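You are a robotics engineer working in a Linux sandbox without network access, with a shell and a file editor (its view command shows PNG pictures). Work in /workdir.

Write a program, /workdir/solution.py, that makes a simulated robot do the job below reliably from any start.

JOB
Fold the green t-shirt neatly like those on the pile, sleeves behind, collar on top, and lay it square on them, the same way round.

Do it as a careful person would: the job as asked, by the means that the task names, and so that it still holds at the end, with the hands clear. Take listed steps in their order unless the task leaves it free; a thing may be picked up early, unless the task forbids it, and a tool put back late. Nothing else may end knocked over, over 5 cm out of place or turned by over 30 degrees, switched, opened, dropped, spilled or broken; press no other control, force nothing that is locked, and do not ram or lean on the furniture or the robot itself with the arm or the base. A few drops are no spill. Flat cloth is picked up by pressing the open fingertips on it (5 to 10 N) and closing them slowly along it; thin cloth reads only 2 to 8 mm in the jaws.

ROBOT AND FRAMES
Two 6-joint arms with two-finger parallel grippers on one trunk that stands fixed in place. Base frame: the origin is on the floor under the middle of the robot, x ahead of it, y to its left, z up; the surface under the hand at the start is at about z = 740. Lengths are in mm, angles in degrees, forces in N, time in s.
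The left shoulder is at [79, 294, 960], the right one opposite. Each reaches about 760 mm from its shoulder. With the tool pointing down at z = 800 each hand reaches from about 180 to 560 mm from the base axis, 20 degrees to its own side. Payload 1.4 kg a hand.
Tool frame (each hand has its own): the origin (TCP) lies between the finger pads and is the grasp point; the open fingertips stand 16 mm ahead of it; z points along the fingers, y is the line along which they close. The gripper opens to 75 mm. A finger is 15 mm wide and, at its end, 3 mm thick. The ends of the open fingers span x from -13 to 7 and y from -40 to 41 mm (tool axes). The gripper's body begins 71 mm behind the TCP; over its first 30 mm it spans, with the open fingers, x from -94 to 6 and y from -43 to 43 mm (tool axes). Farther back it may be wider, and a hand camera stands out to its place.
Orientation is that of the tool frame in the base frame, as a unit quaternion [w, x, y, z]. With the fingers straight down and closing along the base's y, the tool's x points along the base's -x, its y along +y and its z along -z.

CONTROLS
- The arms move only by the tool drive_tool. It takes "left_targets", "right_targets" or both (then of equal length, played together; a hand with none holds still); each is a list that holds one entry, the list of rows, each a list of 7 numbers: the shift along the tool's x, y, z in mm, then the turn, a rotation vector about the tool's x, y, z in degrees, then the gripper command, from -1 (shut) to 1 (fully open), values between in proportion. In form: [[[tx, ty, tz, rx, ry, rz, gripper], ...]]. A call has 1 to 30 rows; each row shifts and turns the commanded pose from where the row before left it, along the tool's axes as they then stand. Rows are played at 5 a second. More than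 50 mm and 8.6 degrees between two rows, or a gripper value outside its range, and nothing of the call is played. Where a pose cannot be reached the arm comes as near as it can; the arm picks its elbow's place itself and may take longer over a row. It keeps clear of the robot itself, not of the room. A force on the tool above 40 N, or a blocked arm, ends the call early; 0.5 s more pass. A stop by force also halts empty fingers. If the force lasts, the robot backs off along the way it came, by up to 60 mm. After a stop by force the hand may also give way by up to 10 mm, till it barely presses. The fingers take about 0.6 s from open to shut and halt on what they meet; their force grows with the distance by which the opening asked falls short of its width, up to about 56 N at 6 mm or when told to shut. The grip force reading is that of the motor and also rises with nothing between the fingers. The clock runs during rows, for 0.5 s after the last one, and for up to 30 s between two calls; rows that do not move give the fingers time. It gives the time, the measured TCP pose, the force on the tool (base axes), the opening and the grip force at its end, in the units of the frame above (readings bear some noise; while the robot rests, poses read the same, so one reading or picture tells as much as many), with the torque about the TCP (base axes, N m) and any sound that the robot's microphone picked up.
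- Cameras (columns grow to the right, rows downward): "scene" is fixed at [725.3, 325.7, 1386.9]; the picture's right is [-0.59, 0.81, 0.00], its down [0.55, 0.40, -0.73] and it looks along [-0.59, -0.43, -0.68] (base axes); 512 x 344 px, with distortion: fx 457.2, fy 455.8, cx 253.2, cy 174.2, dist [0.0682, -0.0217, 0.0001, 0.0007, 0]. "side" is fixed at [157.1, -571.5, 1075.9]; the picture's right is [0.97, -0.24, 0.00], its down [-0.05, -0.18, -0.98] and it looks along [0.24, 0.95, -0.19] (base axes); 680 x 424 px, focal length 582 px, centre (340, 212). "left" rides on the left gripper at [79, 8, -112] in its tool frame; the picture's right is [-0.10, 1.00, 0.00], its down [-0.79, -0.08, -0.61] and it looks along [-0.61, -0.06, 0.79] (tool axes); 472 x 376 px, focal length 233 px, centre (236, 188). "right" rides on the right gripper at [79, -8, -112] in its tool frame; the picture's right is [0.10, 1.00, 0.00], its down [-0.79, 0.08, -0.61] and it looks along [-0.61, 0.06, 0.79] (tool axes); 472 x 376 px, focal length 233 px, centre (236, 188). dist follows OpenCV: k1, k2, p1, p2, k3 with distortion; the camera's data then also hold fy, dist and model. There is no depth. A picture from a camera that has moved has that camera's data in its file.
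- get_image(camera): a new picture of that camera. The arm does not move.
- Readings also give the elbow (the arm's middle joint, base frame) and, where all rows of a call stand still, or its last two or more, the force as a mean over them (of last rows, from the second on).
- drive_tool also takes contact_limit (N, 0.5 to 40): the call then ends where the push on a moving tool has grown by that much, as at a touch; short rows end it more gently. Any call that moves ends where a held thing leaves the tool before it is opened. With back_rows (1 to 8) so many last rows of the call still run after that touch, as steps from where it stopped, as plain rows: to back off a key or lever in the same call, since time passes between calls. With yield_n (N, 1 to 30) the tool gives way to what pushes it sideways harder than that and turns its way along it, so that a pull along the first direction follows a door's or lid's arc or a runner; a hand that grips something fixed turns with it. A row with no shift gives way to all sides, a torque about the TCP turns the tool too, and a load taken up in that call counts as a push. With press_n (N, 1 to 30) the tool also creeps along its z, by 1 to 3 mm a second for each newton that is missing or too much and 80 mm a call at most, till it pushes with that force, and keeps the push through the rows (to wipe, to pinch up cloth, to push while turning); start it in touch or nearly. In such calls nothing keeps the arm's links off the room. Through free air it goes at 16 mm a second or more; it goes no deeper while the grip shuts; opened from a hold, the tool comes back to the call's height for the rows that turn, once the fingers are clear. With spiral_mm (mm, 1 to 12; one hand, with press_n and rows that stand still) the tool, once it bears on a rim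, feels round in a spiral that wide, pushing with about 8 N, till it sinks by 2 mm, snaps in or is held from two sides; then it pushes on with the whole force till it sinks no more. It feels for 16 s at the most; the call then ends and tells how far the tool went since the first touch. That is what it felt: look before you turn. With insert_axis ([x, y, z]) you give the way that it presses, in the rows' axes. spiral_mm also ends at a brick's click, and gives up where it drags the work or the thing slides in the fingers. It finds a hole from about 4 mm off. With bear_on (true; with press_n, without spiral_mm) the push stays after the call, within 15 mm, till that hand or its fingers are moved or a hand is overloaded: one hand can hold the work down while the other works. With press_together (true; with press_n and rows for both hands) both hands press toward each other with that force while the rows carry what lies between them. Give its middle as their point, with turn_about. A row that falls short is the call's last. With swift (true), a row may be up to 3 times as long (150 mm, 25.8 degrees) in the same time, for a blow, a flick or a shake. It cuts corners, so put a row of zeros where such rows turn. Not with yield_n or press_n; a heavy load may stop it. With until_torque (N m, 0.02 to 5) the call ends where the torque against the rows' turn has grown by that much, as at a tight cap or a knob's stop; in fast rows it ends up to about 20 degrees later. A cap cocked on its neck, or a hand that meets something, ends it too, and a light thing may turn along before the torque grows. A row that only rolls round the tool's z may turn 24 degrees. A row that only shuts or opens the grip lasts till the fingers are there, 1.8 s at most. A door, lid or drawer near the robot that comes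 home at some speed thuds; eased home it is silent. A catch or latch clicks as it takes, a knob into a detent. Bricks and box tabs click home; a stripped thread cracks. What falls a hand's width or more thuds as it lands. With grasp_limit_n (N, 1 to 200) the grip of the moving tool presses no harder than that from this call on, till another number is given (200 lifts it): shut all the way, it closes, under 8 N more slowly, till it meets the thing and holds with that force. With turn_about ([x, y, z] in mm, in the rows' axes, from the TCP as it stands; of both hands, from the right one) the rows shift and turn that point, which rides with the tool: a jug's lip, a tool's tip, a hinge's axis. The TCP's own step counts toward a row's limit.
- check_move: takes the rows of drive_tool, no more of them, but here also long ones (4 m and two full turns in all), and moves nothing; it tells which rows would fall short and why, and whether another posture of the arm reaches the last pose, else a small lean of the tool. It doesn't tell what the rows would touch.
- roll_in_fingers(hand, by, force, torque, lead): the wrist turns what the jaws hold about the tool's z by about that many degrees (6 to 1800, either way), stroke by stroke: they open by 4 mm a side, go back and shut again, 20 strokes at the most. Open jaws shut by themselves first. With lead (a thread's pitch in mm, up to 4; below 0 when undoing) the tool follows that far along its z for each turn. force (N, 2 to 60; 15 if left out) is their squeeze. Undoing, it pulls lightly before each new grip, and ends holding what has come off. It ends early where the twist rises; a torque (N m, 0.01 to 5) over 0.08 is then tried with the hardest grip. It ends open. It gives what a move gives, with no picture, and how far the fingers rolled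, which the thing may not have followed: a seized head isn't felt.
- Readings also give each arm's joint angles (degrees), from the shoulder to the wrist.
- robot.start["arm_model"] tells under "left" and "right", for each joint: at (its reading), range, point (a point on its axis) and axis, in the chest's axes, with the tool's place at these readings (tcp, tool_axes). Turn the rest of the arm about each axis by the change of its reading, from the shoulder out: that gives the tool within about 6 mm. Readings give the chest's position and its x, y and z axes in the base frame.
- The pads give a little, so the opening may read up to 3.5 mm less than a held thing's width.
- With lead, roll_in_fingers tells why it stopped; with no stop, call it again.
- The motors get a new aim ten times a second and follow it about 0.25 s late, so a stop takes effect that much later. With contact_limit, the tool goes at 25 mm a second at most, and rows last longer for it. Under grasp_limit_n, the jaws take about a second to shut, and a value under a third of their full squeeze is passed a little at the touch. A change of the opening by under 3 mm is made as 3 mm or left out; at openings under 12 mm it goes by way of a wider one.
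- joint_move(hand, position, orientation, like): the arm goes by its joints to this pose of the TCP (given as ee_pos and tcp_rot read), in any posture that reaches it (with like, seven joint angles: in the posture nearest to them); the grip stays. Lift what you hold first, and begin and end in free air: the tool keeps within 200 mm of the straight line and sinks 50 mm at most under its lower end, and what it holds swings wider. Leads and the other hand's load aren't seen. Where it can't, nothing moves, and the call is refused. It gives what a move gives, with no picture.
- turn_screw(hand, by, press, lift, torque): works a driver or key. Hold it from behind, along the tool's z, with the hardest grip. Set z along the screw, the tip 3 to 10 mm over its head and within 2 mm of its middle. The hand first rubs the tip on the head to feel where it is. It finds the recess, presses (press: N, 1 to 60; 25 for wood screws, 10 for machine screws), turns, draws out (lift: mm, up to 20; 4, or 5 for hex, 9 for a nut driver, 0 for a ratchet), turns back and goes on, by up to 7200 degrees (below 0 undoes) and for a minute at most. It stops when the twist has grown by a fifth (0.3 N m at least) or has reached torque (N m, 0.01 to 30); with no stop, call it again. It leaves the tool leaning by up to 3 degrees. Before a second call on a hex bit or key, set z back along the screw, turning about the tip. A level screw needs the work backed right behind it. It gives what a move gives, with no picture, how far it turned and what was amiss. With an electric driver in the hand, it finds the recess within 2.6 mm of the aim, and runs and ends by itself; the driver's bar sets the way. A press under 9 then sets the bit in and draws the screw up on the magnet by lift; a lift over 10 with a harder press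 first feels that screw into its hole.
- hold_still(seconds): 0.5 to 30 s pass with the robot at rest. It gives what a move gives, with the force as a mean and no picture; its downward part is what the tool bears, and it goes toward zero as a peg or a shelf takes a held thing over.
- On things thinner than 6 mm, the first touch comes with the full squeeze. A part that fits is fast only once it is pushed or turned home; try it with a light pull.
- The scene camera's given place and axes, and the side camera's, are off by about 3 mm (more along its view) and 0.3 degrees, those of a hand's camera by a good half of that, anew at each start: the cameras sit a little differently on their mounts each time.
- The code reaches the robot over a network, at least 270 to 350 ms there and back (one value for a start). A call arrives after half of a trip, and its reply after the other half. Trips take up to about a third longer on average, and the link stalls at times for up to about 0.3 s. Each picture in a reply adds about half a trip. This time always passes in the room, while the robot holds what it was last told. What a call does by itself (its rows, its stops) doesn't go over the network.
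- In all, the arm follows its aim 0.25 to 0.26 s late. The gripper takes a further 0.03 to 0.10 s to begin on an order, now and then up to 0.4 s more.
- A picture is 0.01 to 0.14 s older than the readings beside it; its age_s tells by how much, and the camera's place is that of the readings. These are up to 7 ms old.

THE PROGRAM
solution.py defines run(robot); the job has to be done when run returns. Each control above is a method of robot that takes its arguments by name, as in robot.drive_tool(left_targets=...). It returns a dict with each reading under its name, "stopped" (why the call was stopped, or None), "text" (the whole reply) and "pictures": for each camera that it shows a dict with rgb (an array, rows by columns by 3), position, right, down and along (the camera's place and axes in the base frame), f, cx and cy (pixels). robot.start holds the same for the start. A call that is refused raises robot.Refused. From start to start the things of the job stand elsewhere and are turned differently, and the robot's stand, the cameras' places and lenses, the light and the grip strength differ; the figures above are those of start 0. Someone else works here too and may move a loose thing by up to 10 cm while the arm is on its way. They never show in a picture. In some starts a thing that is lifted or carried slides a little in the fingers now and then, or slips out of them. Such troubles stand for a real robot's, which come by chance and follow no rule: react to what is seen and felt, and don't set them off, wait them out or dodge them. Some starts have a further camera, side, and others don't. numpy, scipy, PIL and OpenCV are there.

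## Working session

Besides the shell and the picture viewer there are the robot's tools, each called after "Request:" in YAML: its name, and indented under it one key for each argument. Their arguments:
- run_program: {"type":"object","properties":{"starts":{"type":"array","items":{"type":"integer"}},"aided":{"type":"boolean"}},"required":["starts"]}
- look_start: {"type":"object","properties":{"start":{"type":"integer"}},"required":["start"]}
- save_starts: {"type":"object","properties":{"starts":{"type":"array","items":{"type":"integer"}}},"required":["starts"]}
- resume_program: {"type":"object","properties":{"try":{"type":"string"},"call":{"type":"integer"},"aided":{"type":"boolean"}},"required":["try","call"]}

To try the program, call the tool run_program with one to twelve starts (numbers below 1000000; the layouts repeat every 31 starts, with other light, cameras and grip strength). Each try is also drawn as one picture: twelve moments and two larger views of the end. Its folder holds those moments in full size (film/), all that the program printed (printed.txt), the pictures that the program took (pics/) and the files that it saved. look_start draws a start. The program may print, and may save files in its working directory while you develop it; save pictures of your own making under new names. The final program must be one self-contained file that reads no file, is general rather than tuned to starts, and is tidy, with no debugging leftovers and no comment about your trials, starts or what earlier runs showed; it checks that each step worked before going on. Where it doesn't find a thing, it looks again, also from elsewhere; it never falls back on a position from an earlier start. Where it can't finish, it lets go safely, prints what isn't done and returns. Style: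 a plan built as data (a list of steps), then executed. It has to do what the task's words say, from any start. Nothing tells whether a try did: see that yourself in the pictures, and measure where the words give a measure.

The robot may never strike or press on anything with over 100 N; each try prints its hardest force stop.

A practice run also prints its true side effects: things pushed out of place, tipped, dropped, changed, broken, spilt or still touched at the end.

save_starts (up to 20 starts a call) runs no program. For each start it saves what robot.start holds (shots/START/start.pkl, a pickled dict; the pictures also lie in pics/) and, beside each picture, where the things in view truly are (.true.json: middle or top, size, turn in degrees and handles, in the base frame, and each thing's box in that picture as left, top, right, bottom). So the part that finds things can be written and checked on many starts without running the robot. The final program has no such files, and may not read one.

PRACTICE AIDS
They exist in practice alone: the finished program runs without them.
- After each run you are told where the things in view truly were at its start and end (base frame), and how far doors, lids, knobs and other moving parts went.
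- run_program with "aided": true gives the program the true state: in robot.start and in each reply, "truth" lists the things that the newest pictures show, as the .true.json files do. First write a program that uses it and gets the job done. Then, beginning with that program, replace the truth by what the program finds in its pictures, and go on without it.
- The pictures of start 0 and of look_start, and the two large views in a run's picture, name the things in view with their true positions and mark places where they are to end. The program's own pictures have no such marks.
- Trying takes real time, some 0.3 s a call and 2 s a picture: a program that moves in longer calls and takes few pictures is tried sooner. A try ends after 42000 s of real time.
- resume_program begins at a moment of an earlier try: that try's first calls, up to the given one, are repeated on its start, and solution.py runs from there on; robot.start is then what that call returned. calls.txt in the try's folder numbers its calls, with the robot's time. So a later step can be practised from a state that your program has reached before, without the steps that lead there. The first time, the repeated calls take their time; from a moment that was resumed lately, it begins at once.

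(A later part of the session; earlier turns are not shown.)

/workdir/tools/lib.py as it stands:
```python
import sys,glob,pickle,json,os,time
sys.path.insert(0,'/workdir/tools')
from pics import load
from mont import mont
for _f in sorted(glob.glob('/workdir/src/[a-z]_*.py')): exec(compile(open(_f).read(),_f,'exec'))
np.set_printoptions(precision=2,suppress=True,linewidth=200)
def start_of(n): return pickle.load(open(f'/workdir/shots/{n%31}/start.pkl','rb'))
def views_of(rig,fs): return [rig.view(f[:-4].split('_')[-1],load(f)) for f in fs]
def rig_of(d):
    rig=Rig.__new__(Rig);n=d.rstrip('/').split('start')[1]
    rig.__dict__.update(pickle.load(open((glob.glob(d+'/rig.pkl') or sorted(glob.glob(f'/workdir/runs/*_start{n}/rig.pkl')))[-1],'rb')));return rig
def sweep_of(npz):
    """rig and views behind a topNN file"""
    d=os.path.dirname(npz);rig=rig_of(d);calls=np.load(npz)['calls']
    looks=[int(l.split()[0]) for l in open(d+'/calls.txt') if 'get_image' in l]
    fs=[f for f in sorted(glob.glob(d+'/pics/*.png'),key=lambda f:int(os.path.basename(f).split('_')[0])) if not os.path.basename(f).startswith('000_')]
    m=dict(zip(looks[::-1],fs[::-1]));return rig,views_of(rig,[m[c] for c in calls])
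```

```bash
cd /workdir; ls; ls runs | tail -5; wc -l src/*.py
```

```text
__pycache__
exp
layouts.pkl
old
pics
runs
shapes.pkl
shots
solution.py
src
start0
tools
v
036_start547
036_start550
036_start551
036_start553
036_start554
  136 src/a_kin.py
  246 src/c_eyes.py
  189 src/d_arms.py
  149 src/dev.py
  191 src/e_cloth.py
  149 src/f_hands.py
  117 src/g_routes.py
  330 src/h_job.py
   53 src/i_plan.py
 1560 total
```

```bash
cd /workdir; cat src/g_routes.py; cat tools/pushsim.py
```

```text
# ---------------------------------------------------------------- planning where things go

PINCH_REACH = 635.          # as far from its shoulder as a hand pinches well
CREASE = -89.               # the cross fold runs this far from the lettering
SIDE = 148.                 # the side folds run this far from the shirt's middle
SHOULDER = 188.             # there, this far above the lettering, the hem lies under the shoulder
TRAIL = 350.                # a dragged heap swings round a point this far behind the fingers
GYRATION = 120.             # the radius at which a sliding pile bears on the table
PUSH_Z = {"left": TABLE_Z - 4, "right": TABLE_Z + 3}        # aimed this low, the fingertips push the pile's lowest shirt
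# Ways to set the fingers against the pile's left edge, clear of the shirt on top: the hand; its yaw, lean and
# the lean's direction against the pile's heading; its opening. Shut fingers may lean sideways and so reach farther.
PUSHERS = [("right", 90, 22, -90, 1.), ("left", -90, 46, -90, 1.), ("right", 90, 27, -56, -.8), ("right", 90, 35, -40, -.8),
           ("left", -66, 47, -68, -.8)]


def plan_drag(heap, pile, near_edge):
    """By what to drag the heap's tip so that its shoulder comes within the right hand's reach, and where that ends."""
    points = np.vstack([heap.tip, heap.shoulder, heap.hem, heap.rim[::12]]) - heap.tip

    def dragged(shift):
        axis = heap.axis
        for _ in range(8):
            axis -= np.degrees(compass(axis + 90) @ shift / 8 / TRAIL)
        return heap.tip + shift + points @ spin(axis - heap.axis).T

    def cost(shift):
        tip, shoulder_at, hem, *rim = dragged(shift)
        return (np.linalg.norm(shift) / 8 + excess(reach("right", shoulder_at) - PINCH_REACH + 35)
                + 2 * excess(max(NEAREST_X + 5, near_edge + 15) - hem[0])
                + 3 * excess(max(NEAREST_X + 15, near_edge + 30) - tip[0])
                + 5 * excess(25 - outside_box(np.array(rim), pile, pile.length, pile.width).min()))

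    best = min((far * compass(heap.axis + off) for far in range(0, 281, 10) for off in range(130, 196, 5)), key=cost)
    return best, dragged(best)[1]


def plan_aside(held, heap, grasp):
    """Where the right hand takes the heap's shoulder, so that the left hand has room for its grasp."""
    def room(place):
        R = steer("right", held[1], [place], [yaw_of(held[1])])[0]
        return min(clearance("right", place - TIP * R[:, 2], R, skeleton("left", *tips_at(grasp[0], TABLE_Z + dz, grasp[1])[:2]))
                   for dz in (0, 105, 160))

    places = [np.r_[held[0][:2] + far * compass(heap.axis - 160), 935] for far in range(95, 350, 25)]
    return next((place for place in places if room(place) > ARMS_APART + 15), places[-1])


def pushed(pose, ahead, length):
    """Where a pile (x, y, heading) gets to if it is pushed square to its left edge, so far ahead of its middle."""
    bend = -np.degrees(ahead * length / GYRATION ** 2)
    way = length * np.sinc(bend / 360) * compass(pose[2] + bend / 2 - 90)
    return pose[0] + way[0], pose[1] + way[1], pose[2] + bend


def astray(pose, home):
    return np.hypot(np.hypot(pose[0] - home.origin[0], pose[1] - home.origin[1]), 1.2 * (pose[2] - home.heading))


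def rate_pushes(pile, home):
    """For each place on the pile's left edge: what is left to wish for after a push there and, if need be, a second one
    elsewhere; the place; and the first push's length. The best come first."""
    first, second, length = np.meshgrid(*2 * [np.arange(-120, 121, 10.)], np.arange(4, 250, 4.), indexing="ij")
    cost = astray(pushed(pushed((*pile.origin, pile.heading), first, length), second, length), home)
    cost += 5 * (first != second) + (first ** 2 + second ** 2) * length / 3e5
    best = [(i, *np.unravel_index(c.argmin(), c.shape)) for i, c in enumerate(cost)]
    return sorted((cost[k], first[k], length[k] * (1 + (first[k] == second[k]))) for k in best)


def plan_push(pile, home):
    """The next push that brings the pile nearer home, if there is one: the hand, its opening,
    and along the way the pile's poses with the place and axes of the fingertips."""
    start = (*pile.origin, pile.heading)
    for cost, ahead, length in rate_pushes(pile, home):
        if cost > astray(start, home) - 8:
            break
        poses = [pushed(start, ahead, far) for far in np.linspace(0, min(length, 240), 13)]
        options = []
        for hand, yaw, lean, toward, opening in PUSHERS:
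            way = []
            for far, (x, y, deg) in zip(np.linspace(0, min(length, 240), 13), poses):
                spot, R = Frame((x, y), deg), tool(deg + yaw, lean, deg + toward)
                z = PUSH_Z[hand] - min(FINGERTIPS * [1, opening > 0, 0] @ R[2])
                ease = min(slack(hand, *tips_at(spot.at(ahead, home.width / 2 + out), TABLE_Z + up, R)[:2])
                           for out, up in ((0, 8), (50, 8), (50, 58))[:1 if way else 3])
                if ease < 2 or far > 130 and opening < 0:
                    break
                way.append((spot, np.r_[spot.at(ahead, home.width / 2), z], R))
            options.append((max(len(way) - 1, 0) * (1 if opening > 0 else .55), hand, opening, way))
        _, hand, opening, way = max(options, key=lambda option: option[0])
        if way and np.linalg.norm(way[-1][0].origin - pile.origin) > min(35, .8 * length):
            return hand, opening, way
    return None


def halved_at(spot, near_edge):
    """Where the middle of the cross fold is to lie, beside a pile at this spot."""
    sleeve = Frame(spot.at(0, 195), min(spot.heading - 6, -21))
    x = max(near_edge + 35, NEAREST_X + 10)
    return Frame(sleeve.at((x - sleeve.at(0, SEAM - SIDE)[0]) / compass(sleeve.heading)[0], SEAM), sleeve.heading)


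def awkwardness(spot, pile, near_edge):
    """How badly a spot suits the pile: both hands have to reach over it, and over the shirt beside it."""
    corner = spot.at(-165, -120)
    return (2 * excess(reach("left", corner) - PINCH_REACH) + 3 * excess(NEAREST_X + 15 - corner[0])
            + 2 * excess(reach("right", halved_at(spot, near_edge).at(SHOULDER - CREASE, -SIDE)) - PINCH_REACH + 15)
            + abs(spot.heading + 10) + excess(near_edge - 10 - spot.box(pile.length, pile.width)[:, 0].min()))


def plan_staging(home, near_edge):
    """A spot that suits the pile, from which it can be pushed back home."""
    spots = [Frame((x, y), deg) for x in range(400, 521, 10) for y in range(-250, -99, 10) for deg in range(-18, 0, 4)]
    costs = np.array([awkwardness(spot, home, near_edge) for spot in spots])
    best = min(np.argsort(costs)[:200], key=lambda k: costs[k] + rate_pushes(spots[k], home)[0][0])
    return spots[best]
import sys; sys.path.insert(0,'/workdir/tools')
from lib import *
LAY=pickle.load(open('/workdir/layouts.pkl','rb'));LAY[19]['pile'][:]=[373,-344,1]; rng=np.random.default_rng(0)
def contact(P,t,dt,c,mu):
    r=P.local(t); pen=150-r[1]
    if pen<=0: return P
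    r[1]=150; M=np.eye(2)+np.outer([-r[1],r[0]],[-r[1],r[0]])/c**2; want=np.array([(dt@spin(P.heading))[0],-min(pen,3)])
    f=np.linalg.solve(M,want)
    if f[1]>=0 or abs(f[0])>-mu*f[1]:
        f=np.array([mu*np.sign(f[0]),-1.]); f*=want[1]/min((M@f)[1],-.3)
    return Frame(P.at(*f),P.heading+np.degrees((r[0]*f[1]-r[1]*f[0])/c**2))
for n in map(int,sys.argv[1:]) if sys.argv[1:] else sorted(LAY):
    L=LAY[n]; home=Frame(L['pile'][:2],L['pile'][2]); home.width,home.length=276,347; t0=time.time(); st=plan_staging(home,L['table'][0]); t1=time.time()-t0; out=[]
    for rep in range(5):
        c=rng.uniform(100,160); mu=rng.uniform(.15,.6); P=Frame(st.origin+rng.normal([3,-8],[14,6]),st.heading+rng.normal(-1,3.5)); used=''
        for k in range(10):
            pu=plan_push(Frame(P.origin+rng.normal(0,4,2),P.heading+rng.normal(0,1.3)),home)
            if not pu: break
            hand,op,way=pu; used+=hand[0].upper() if op>0 else hand[0]; bias=rng.normal([0,12],[8,4])
            T=np.array([w[1][:2] for w in way])+bias; Y=np.array([w[2][:2,1] for w in way]); T=np.vstack([T[0]+[0,50],T]); Y=np.vstack([Y[0],Y])
            for i in range(len(T)-1):
                m=int(np.linalg.norm(T[i+1]-T[i]))+1
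                for u in np.arange(1,m+1)/m:
                    for sgn in ((1,-1) if op>0 else (0,)): P=contact(P,T[i]+u*(T[i+1]-T[i])+sgn*37*(Y[i]+u*(Y[i+1]-Y[i])),(T[i+1]-T[i])/m,c,mu)
        d=P.origin-home.origin; out.append('%s%s %+.0f%s'%(used,np.round(d).astype(int).tolist(),P.heading-home.heading,' <<<' if np.linalg.norm(d)>30 or abs(P.heading-home.heading)>18 else ''))
    print(n,L['pile'].round().astype(int).tolist(),st.origin.astype(int).tolist(),int(st.heading),'%.1fs'%t1,' | '.join(out),flush=True)
```

```bash
cd /workdir; cat src/h_job.py src/i_plan.py
```

```text
# ---------------------------------------------------------------- the job

SURVEY = [[0, 0, 80, 80, 90, 0], [0, 20, 60, 84, 75, -90], [0, 0, 80, 84, 120, -90], [0, 20, 110, 45, 115, -80],
          [-10, 35, 80, 50, 90, 20], [0, 15, 90, 70, 90, 30], [-20, 10, 70, 84, 90, 60], [0, 0, 80, 84, 90, 90],
          [0, 0, 80, 84, 70, 90], [20, 10, 70, 84, 74, 110]]
SWEEP = [{"right": [-50, 0, 95, 84, 80, 100]}, {"right": [-55, 25, 55, 84, 85, 35]}] + [
    {"left": [l, 22, 58, 84, 66, 90 + l], "right": [r, 22, 58, 84, 66, 90 + r]}
    for l, r in ((14, -50), (-8, -30), (-30, -8), (-50, 14))]
ELSEWHERE = [{h: q for h in HANDS} for q in ([-20, 5, 75, 84, 90, 0], [0, 5, 75, 84, 90, 90], [18, 10, 70, 84, 72, 108])]

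INSET = 33.                 # the hands hold the cross fold this far inside its ends
# The way of the hands over the pile as they trail the left flap onto it and then fold the shirt over the flap:
# the rear hand's place to the left of the pile's middle, its height over the top, and the skew of the hands' line.
TRAILING = [(-30, 450, 14), (40, 400, 12), (173, 345, 7), (220, 300, 6.3)]
FOLDING = [(152, 265, 5), (48, 192, 2), (-45, 100, 0), (-116, 38, -1.5), (-132, 20, -2)]


class Job:
    def __init__(self, robot):
        self.rig = Rig(robot.start)
        self.hands = Hands(robot, self.rig)
        self.views, self.thorough = None, False
        self.pile = self.home = self.staging = self.half = None
        self.pile_z = TABLE_Z + 39

    # ------------------------------------------------------------ looking

    def pictures(self, postures, hands=HANDS):
        views = []
        for goals in postures:
            goals = {h: q for h, q in goals.items() if h in hands}
            self.hands.must(self.hands.posture(goals))
            views += [self.hands.look(h) for h in goals]
        return views

    def top(self, z=TABLE_Z + 3):
        """The table from above; it is looked at anew if anything may have changed."""
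        if self.views is None:
            self.views = self.pictures(SWEEP + (ELSEWHERE if self.thorough else []))
        return TopView(self.views, self.rig.table, z)

    def see_pile(self):
        cloth = self.top(self.pile_z).cloth
        if self.half:
            cloth = cloth & ~footprint(self.half.blob.rim)
        try:
            self.pile = find_pile(cloth, self.pile)
        except Again:
            if not (self.pile and self.pile.still_in(cloth)):
                raise
        return self.pile

    def shirt_in(self, top):
        found = patches(top.cloth & ~footprint(self.pile.outline(16)))
        if not found or found[0].area < 50000:
            raise Again("the shirt is not in sight")
        return found[0]

    def see_shirt(self):
        self.see_pile()
        return self.shirt_in(self.top())

    def read_shirt(self, blob, collar, z):
        """Finds the lettering on a shirt; if no picture shows all of it, a hand goes to look from right above."""
        sign = TopView.place(np.argwhere(self.top(z).print & blob.mask)[:, ::-1])
        if len(sign) < 60:
            raise Again("the shirt does not lie face up")
        sign = np.median(sign, axis=0)
        readings = [line for line in (read_lettering(v, sign, z) for v in self.views) if line]
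        if not readings:
            spot = sign - 52 * compass(collar)
            hand = "left" if spot[1] > 0 else "right"
            out = heading(spot - shoulder(hand)[:2])
            yaw = out + wrap(collar - out, 180)
            self.hands.park(*HANDS)
            self.hands.hover({hand: (spot - 15 * compass(yaw), tool(yaw))}, 1., z + 270)
            self.views.append(self.hands.look(hand))
            readings = [read_lettering(self.views[-1], sign, z)]
        if not readings[0]:
            raise Again("the shirt's lettering was not made out")
        return Shirt(blob, readings)

    def approach(self, grasps, opening, z=TABLE_Z + 3, height=20.):
        """Hovers over the places of a grasp and checks there that the cloth still lies as it was seen."""
        before, self.views = self.top(z), None
        idle = [h for h in HANDS if h not in grasps]
        if idle:
            self.hands.park(*idle)
        self.hands.hover(grasps, opening, z + 102)
        hand, (xy, _) = next(iter(grasps.items()))
        view = self.hands.look(hand)
        now = TopView([view], self.rig.table, z)
        changed = before.cloth & ~now.cloth | now.cloth & ~before.covers(view.pose[0] - z * UP, height)
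        changed &= now.seen & before.seen & footprint(Frame(xy, 0).box(340, 340))
        if z < TABLE_Z + 10:
            changed &= ~footprint(self.pile.outline(70))
        elif self.half:
            changed &= self.half.blob.field > 70
        if cv2.erode(np.uint8(changed), disc(6)).sum() > 60:
            raise Again("the cloth has been moved")

    # ------------------------------------------------------------ steps

    def calibrate(self):
        views = self.pictures([{h: q for h in HANDS} for q in SURVEY] + (ELSEWHERE if self.thorough else []))
        self.views = self.pictures(SWEEP)
        if self.rig.fit(views + self.views + [self.hands.look("scene")]) < .55:
            raise Again("the table's edges were not made out")

    def make_room(self):
        """Slides the pile aside if it stands where the heap has to be drawn to."""
        heap = Heap(self.see_shirt())
        if reach("right", plan_drag(heap, self.pile, self.rig.table[0])[1]) > PINCH_REACH + 5:
            room = self.pile.outline()[:, 1].min() - self.rig.table[2]
            self.slide(self.pile, Frame(self.pile.at(0, -min(room - 20, 130)), self.pile.heading))

    def draw_heap_near(self):
        for _ in range(2):
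            heap = Heap(self.see_shirt())
            shift, _ = plan_drag(heap, self.pile, self.rig.table[0])
            if reach("right", heap.shoulder) < PINCH_REACH or np.linalg.norm(shift) < 25:
                break
            xy = heap.tip + 20 * compass(heap.axis)
            grasp = {"right": (xy, pinch_axes("right", xy, heap.axis - 76))}
            self.approach(grasp, .8, height=60.)
            self.hands.pinch(grasp)
            self.hands.haul({"right": [(*xy, 774), (*(xy + shift + 12 * unit(shift)), 774)]})
            self.hands.release("right")
        if reach("right", Heap(self.see_shirt()).shoulder) > FULL_REACH:
            raise Again("the heap's shoulder is out of reach")

    def spread(self):
        """Hangs the shirt by one side, from shoulder and hem, and lays it out face up."""
        hands, heap = self.hands, Heap(self.see_shirt())
        xy = Frame(heap.shoulder, heap.shoulder_out).at(-16, -12)
        grasp = {"right": (xy, pinch_axes("right", xy, heap.shoulder_out))}
        twist = {"right": wrap(yaw_of(grasp["right"][1]) - heap.shoulder_out, 180)}
        self.approach(grasp, .6, height=60.)
        hands.pinch(grasp)

        def hem_grasp(corner):
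            inside = corner - 22 * compass(heap.hem_out)
            return {"left": (inside, pinch_axes("left", inside, heap.hem_out - 180))}

        grasp = hem_grasp(heap.hem)
        aside = plan_aside(hands.aim("right"), heap, grasp["left"])
        hands.haul({"right": [(*xy, 816), aside]})
        hands.hover(grasp, .3)
        close_up = patches(TopView([hands.look("left")], self.rig.table).cloth)
        if close_up and abs(close_up[0].outside(heap.hem[None])[0]) < 25:
            grasp = hem_grasp(close_up[0].extreme(heap.hem_out, heap.hem, 35))
        twist["left"] = wrap(yaw_of(grasp["left"][1]) - heap.hem_out, 180)
        hands.pinch(grasp)

        y = max(self.pile.outline()[:, 1].max() + 375, min(90, self.rig.table[3] - 350))
        hands.haul({"right": [(aside[0], aside[1] - 40, 965), (420, y - 245, 1036, twist["right"])],
                    "left": [(*grasp["left"][0], 835), (420, y + 245, 1036, twist["left"])]})
        span = hands.stretch((420, y, 1036), 570, 720, twist) + 5
        hands.haul_pair([(392, y, 1284), (287, y, 1272)], span, twist)
        hands.haul_pair([(280, y, 1188), (385, y, 1066), (588, y, 867), (701, y, 773)], span, twist)
        hands.release(*HANDS)

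    def see_body(self):
        body = self.read_shirt(self.see_shirt(), -90, TABLE_Z + 5)
        if (abs(wrap(body.heading + 90)) > 30 or body.room(0, 0, 180) < HEM - 70
                or min(body.room(CREASE, 0, deg) for deg in (90, -90)) < SIDE):
            raise Again("the shirt does not lie spread out")
        return body

    def straighten(self):
        """Slides the spread shirt nearer by its near side; that pulls it square and rolls its far side out."""
        hands, body = self.hands, self.see_body()
        corner = body.blob.extreme(body.heading - 135, body.at(-HEM, -SEAM), 150)
        places = {"left": corner + spin(body.heading) @ [45, 26],
                  "right": body.at(min(150, body.room(0, 25 - SEAM, 0) - 45), 20 - SEAM)}
        grasps = {h: (xy, pinch_axes(h, xy, 0, 360)) for h, xy in places.items()}
        self.approach(grasps, .3)
        x = max(NEAREST_X, self.rig.table[0] + 18)
        hands.wipe(grasps, {h: (x, xy[1] + SIGN[h] * 10) for h, xy in places.items()})

    def fold_across(self):
        """Lifts the shirt by its middle, so that the hem falls behind, and lays it down with the collar away."""
        hands, body = self.hands, self.see_body()
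        self.staging = plan_staging(self.home or self.pile, self.rig.table[0])
        fold = halved_at(self.staging, self.rig.table[0])
        near = body.at(CREASE, INSET - min(body.room(CREASE, 0, -90), SEAM))
        wanted = min(body.room(CREASE, 0, 90), SEAM) - INSET
        far = next(xy for xy in (body.at(CREASE, wanted - less) for less in range(0, 400, 5))
                   if reach("left", xy) < PINCH_REACH + 20)
        grasps = {h: (xy, pinch_axes(h, xy, body.heading + 90, 360)) for h, xy in (("right", near), ("left", far))}
        twist = {h: yaw_of(R) - body.heading for h, (_, R) in grasps.items()}
        self.approach({"right": grasps["right"]}, .6)
        hands.pinch({"right": grasps["right"]}, 2.4)
        hands.join("left", grasps["left"], .6, least=2.4)

        middle, span = (near + far) / 2, np.linalg.norm(far - near)
        raised = (445, middle[1], 890, body.heading + 22)
        hands.haul_pair([(*middle, 785, body.heading + 3), raised], span + 10, twist)
        span = hands.stretch(raised, span + 30, span + 120, twist)

        def over_fold(ahead, z):
            return (*fold.at(ahead, span / 2 + INSET - SEAM - 15), z, fold.heading)

        hands.haul_pair([(455, 140, 1050, -55), (490, 170, 1130, -38), (560, 200, 1160, -22), over_fold(375, 1160)],
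                        span, twist)
        hands.haul_pair([over_fold(340, 1078), over_fold(60, 792), over_fold(20, 762)], span, twist)
        hands.release(*HANDS, opening=0.)

    def see_half(self):
        half = self.read_shirt(self.see_shirt(), self.staging.heading, TABLE_Z + 9)
        if abs(wrap(half.heading)) > 50 or max(abs(half.room(0, left, 180) + CREASE) for left in (-SIDE, 0)) > 45:
            raise Again("the shirt does not lie folded in half")
        self.half = half

    def fetch_pile(self):
        """Slides the pile, under the open fingertips, to where both hands reach over it."""
        for _ in range(3):
            pile = self.see_pile()
            if np.linalg.norm(pile.origin - self.staging.origin) < 45:
                return
            self.slide(pile, self.staging)
        raise Trouble("the pile does not follow the hand")

    def slide(self, pile, goal):
        hands = self.hands
        # The soft arm trails its aim, in place and in turn.
        beyond = goal.origin + 22 * unit(goal.origin - pile.origin) - [12, 0]
        way = np.linspace([*pile.origin, pile.heading], [*beyond, goal.heading + .35 * (goal.heading - pile.heading)], 7)
        for lean in range(0, 50, 5):
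            axes = [tool(deg, lean) for deg in way[:, 2]]
            if min(slack("right", *tips_at(w[:2], self.pile_z + dz, R)[:2])
                   for w, R in zip(way, axes) for dz in (-28, 40)) > 3:
                break
        self.approach({"right": (pile.origin, axes[0])}, 1., self.pile_z)
        self.home = self.home or pile
        for z in np.arange(self.pile_z - 2, TABLE_Z - 20, -12):
            hands.must(hands.move({"right": [tips_at(pile.origin, dz, axes[0]) for dz in (z + 12, z)]}, 25.))
            if hands.tips("right")[2] - z > 18:
                break
        self.pile_z, self.pile = hands.tips("right")[2], pile.placed(goal)
        hands.must(hands.move({"right": [tips_at(w[:2], self.pile_z - 26, R) for w, R in zip(way, axes)]}, 22.))
        here, R = hands.tips("right")[:2], hands.at("right")[1]
        hands.must(hands.move({"right": [tips_at(here, self.pile_z + dz, R) for dz in (-10, 8, 70)]}))

    def fold_sides(self):
        """Lifts the halved shirt by its right fold line, so that flap and sleeve fall behind,
        lays its left flap on the pile and folds the rest over it."""
        self.see_half()
        hands, pile, half = self.hands, self.pile, self.half
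        below = half.room(0, -SIDE, 180)
        over_hem = np.clip(HEM - 2 * below - 34, SHOULDER - 22, half.room(0, -SIDE, 0) - 25)
        places = {"left": half.at(16 - below, -SIDE), "right": half.at(over_hem, -SIDE)}
        grasps = {h: (xy, pinch_axes(h, xy, half.heading, 360)) for h, xy in places.items()}
        twist = {h: yaw_of(R) - half.heading - 90 for h, (_, R) in grasps.items()}
        self.approach({"left": grasps["left"]}, 1.)
        hands.pinch({"left": grasps["left"]}, 4.5)
        hands.join("right", grasps["right"], 1., least=4.5, onward=-8 * compass(half.heading))
        self.half = None

        middle, span = (places["left"] + places["right"]) / 2, np.linalg.norm(places["left"] - places["right"])
        raised = (410, middle[1] + 20, 935, half.heading + 85)
        hands.haul_pair([(*middle, 805, half.heading + 90), raised], span + 5, twist)
        span = hands.stretch(raised, span + 25, span + 110, twist) - 4
        back = 16 - (below + PEAK) / 2

        def over_pile(left, height, skew):
            line = min(pile.heading - skew, -10 - skew if skew > 10 else 90)        # high up, the arms need more room
            return (*(pile.at(back, left) + span / 2 * compass(line)), self.pile_z + height, line + 90)

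        hands.haul_pair([(405, middle[1], 1195, half.heading + 85), over_pile(130, 500, 11), over_pile(-30, 495, 14)],
                        span, twist)
        for stretch in (TRAILING, FOLDING):
            hands.haul_pair([over_pile(*way) for way in stretch], span, twist)
        self.pile_z += 14
        hands.release(*HANDS)

    def see_stack(self):
        pile, top = self.pile, self.top(self.pile_z)
        stack = next(blob for blob in patches(top.cloth) if blob.outside(pile.origin[None])[0] < 0)
        self.see_pile()
        shirt = self.read_shirt(stack, pile.heading, self.pile_z + 11)
        if (np.percentile(outside_box(stack.rim, pile, pile.length, pile.width), 97) > 32
                or abs(wrap(shirt.heading - pile.heading)) > 12 or abs(pile.local(shirt.origin)[1]) > 30):
            raise Again("the shirt does not lie square on the pile")

    def return_pile(self):
        """Pushes the pile back to its place by its left edge, in stages with a look after each."""
        hands = self.hands
        for _ in range(10 if self.home else 0):
            push = plan_push(self.see_pile(), self.home)
            if not push:
                break
            hand, opening, way = push

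            def beside(k, out, up):
                spot, tips, R = way[k]
                return tips_at(tips[:2] + out * compass(spot.heading + 90), tips[2] + up, R, opening)

            self.views = None
            hands.park(OTHER[hand])
            hands.hover({hand: (way[0][1][:2] + 50 * compass(self.pile.heading + 90), way[0][2])}, opening, self.pile_z + 90)
            hands.must(hands.move({hand: [beside(0, 50, up) for up in (50, 22, 9, 0)]}))
            self.pile = self.pile.placed(way[len(way) // 2][0])
            hands.move({hand: [beside(k, 0, 0) for k in [*range(0, len(way) - 1, 2), -1]]}, 30.)
            away = hands.tips(hand) + np.r_[40 * compass(way[-1][0].heading + 90), 8]
            hands.must(hands.move({hand: [tips_at(away[:2], away[2], hands.aim(hand)[1])]}))
            hands.must(hands.carry({hand: [(*away[:2], self.pile_z + 90)]}))

    def see_home(self):
        if self.home:
            pile = self.see_pile()
            if np.linalg.norm(pile.origin - self.home.origin) > 45 or abs(wrap(pile.heading - self.home.heading)) > 27:
                raise Again("the pile stands off its place")

    def let_go(self):
        """Lowers whatever is still held onto the middle of the table, and takes both hands away."""
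        hands = self.hands
        holding = [h for h in HANDS if hands.holds(h)]
        if holding:
            middle = np.mean([hands.tips(h) for h in holding], axis=0)
            shift = np.array([np.clip(middle[0], 400, 520), np.clip(middle[1], 0, 200), middle[2]]) - middle
            if middle[2] > self.pile_z + 50:
                hands.carry({h: [hands.tips(h) + shift, (*(hands.tips(h) + shift)[:2], 775)] for h in holding})
            hands.release(*holding)
        low = [h for h in HANDS if hands.at(h)[0][2] < self.pile_z + 50]
        if low:
            hands.carry({h: [hands.tips(h) + 25 * UP, hands.tips(h) + 110 * UP] for h in low}, grip=1.)
        hands.park(*HANDS)


# ---------------------------------------------------------------- the plan

# Each step: what it is for, how it is done, and how it is checked.
PLAN = [
    ("calibrate arms and cameras on the table's edges", Job.calibrate, Job.see_shirt),
    ("make room beside the heap", Job.make_room, None),
    ("bring the heap within reach", Job.draw_heap_near, None),
    ("spread the shirt out", Job.spread, Job.see_body),
    ("pull it straight", Job.straighten, Job.see_body),
    ("fold the hem behind", Job.fold_across, Job.see_half),
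    ("bring the pile within reach", Job.fetch_pile, None),
    ("fold the sides and sleeves behind, onto the pile", Job.fold_sides, Job.see_stack),
]
# These are done even when the plan breaks off.
CLOSING = [
    ("put the pile back in its place", Job.return_pile, Job.see_home),
    ("take the hands away", Job.let_go, None),
]


def attempt(job, action):
    """Runs an action; if it asks for a new look, it gets one from more places, twice at most."""
    for retry in range(3):
        try:
            return action(job)
        except Again:
            if retry == 2:
                raise
            job.let_go()
            job.views, job.thorough = None, True


def execute(job, steps):
    """Returns True if every step was done and passed its check."""
    for k, (purpose, *actions) in enumerate(steps):
        try:
            for action in filter(None, actions):
                job.thorough = False
                attempt(job, action)
        except (Trouble, job.hands.robot.Refused) as trouble:
            print("Not done: %s (%s)." % ("; ".join(step[0] for step in steps[k:]), trouble))
            job.let_go()
            job.views = None
            return False
    return True


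def run(robot):
    job = Job(robot)
    if execute(job, PLAN) & execute(job, CLOSING):
        print("The shirt is folded and lies on the pile.")
```

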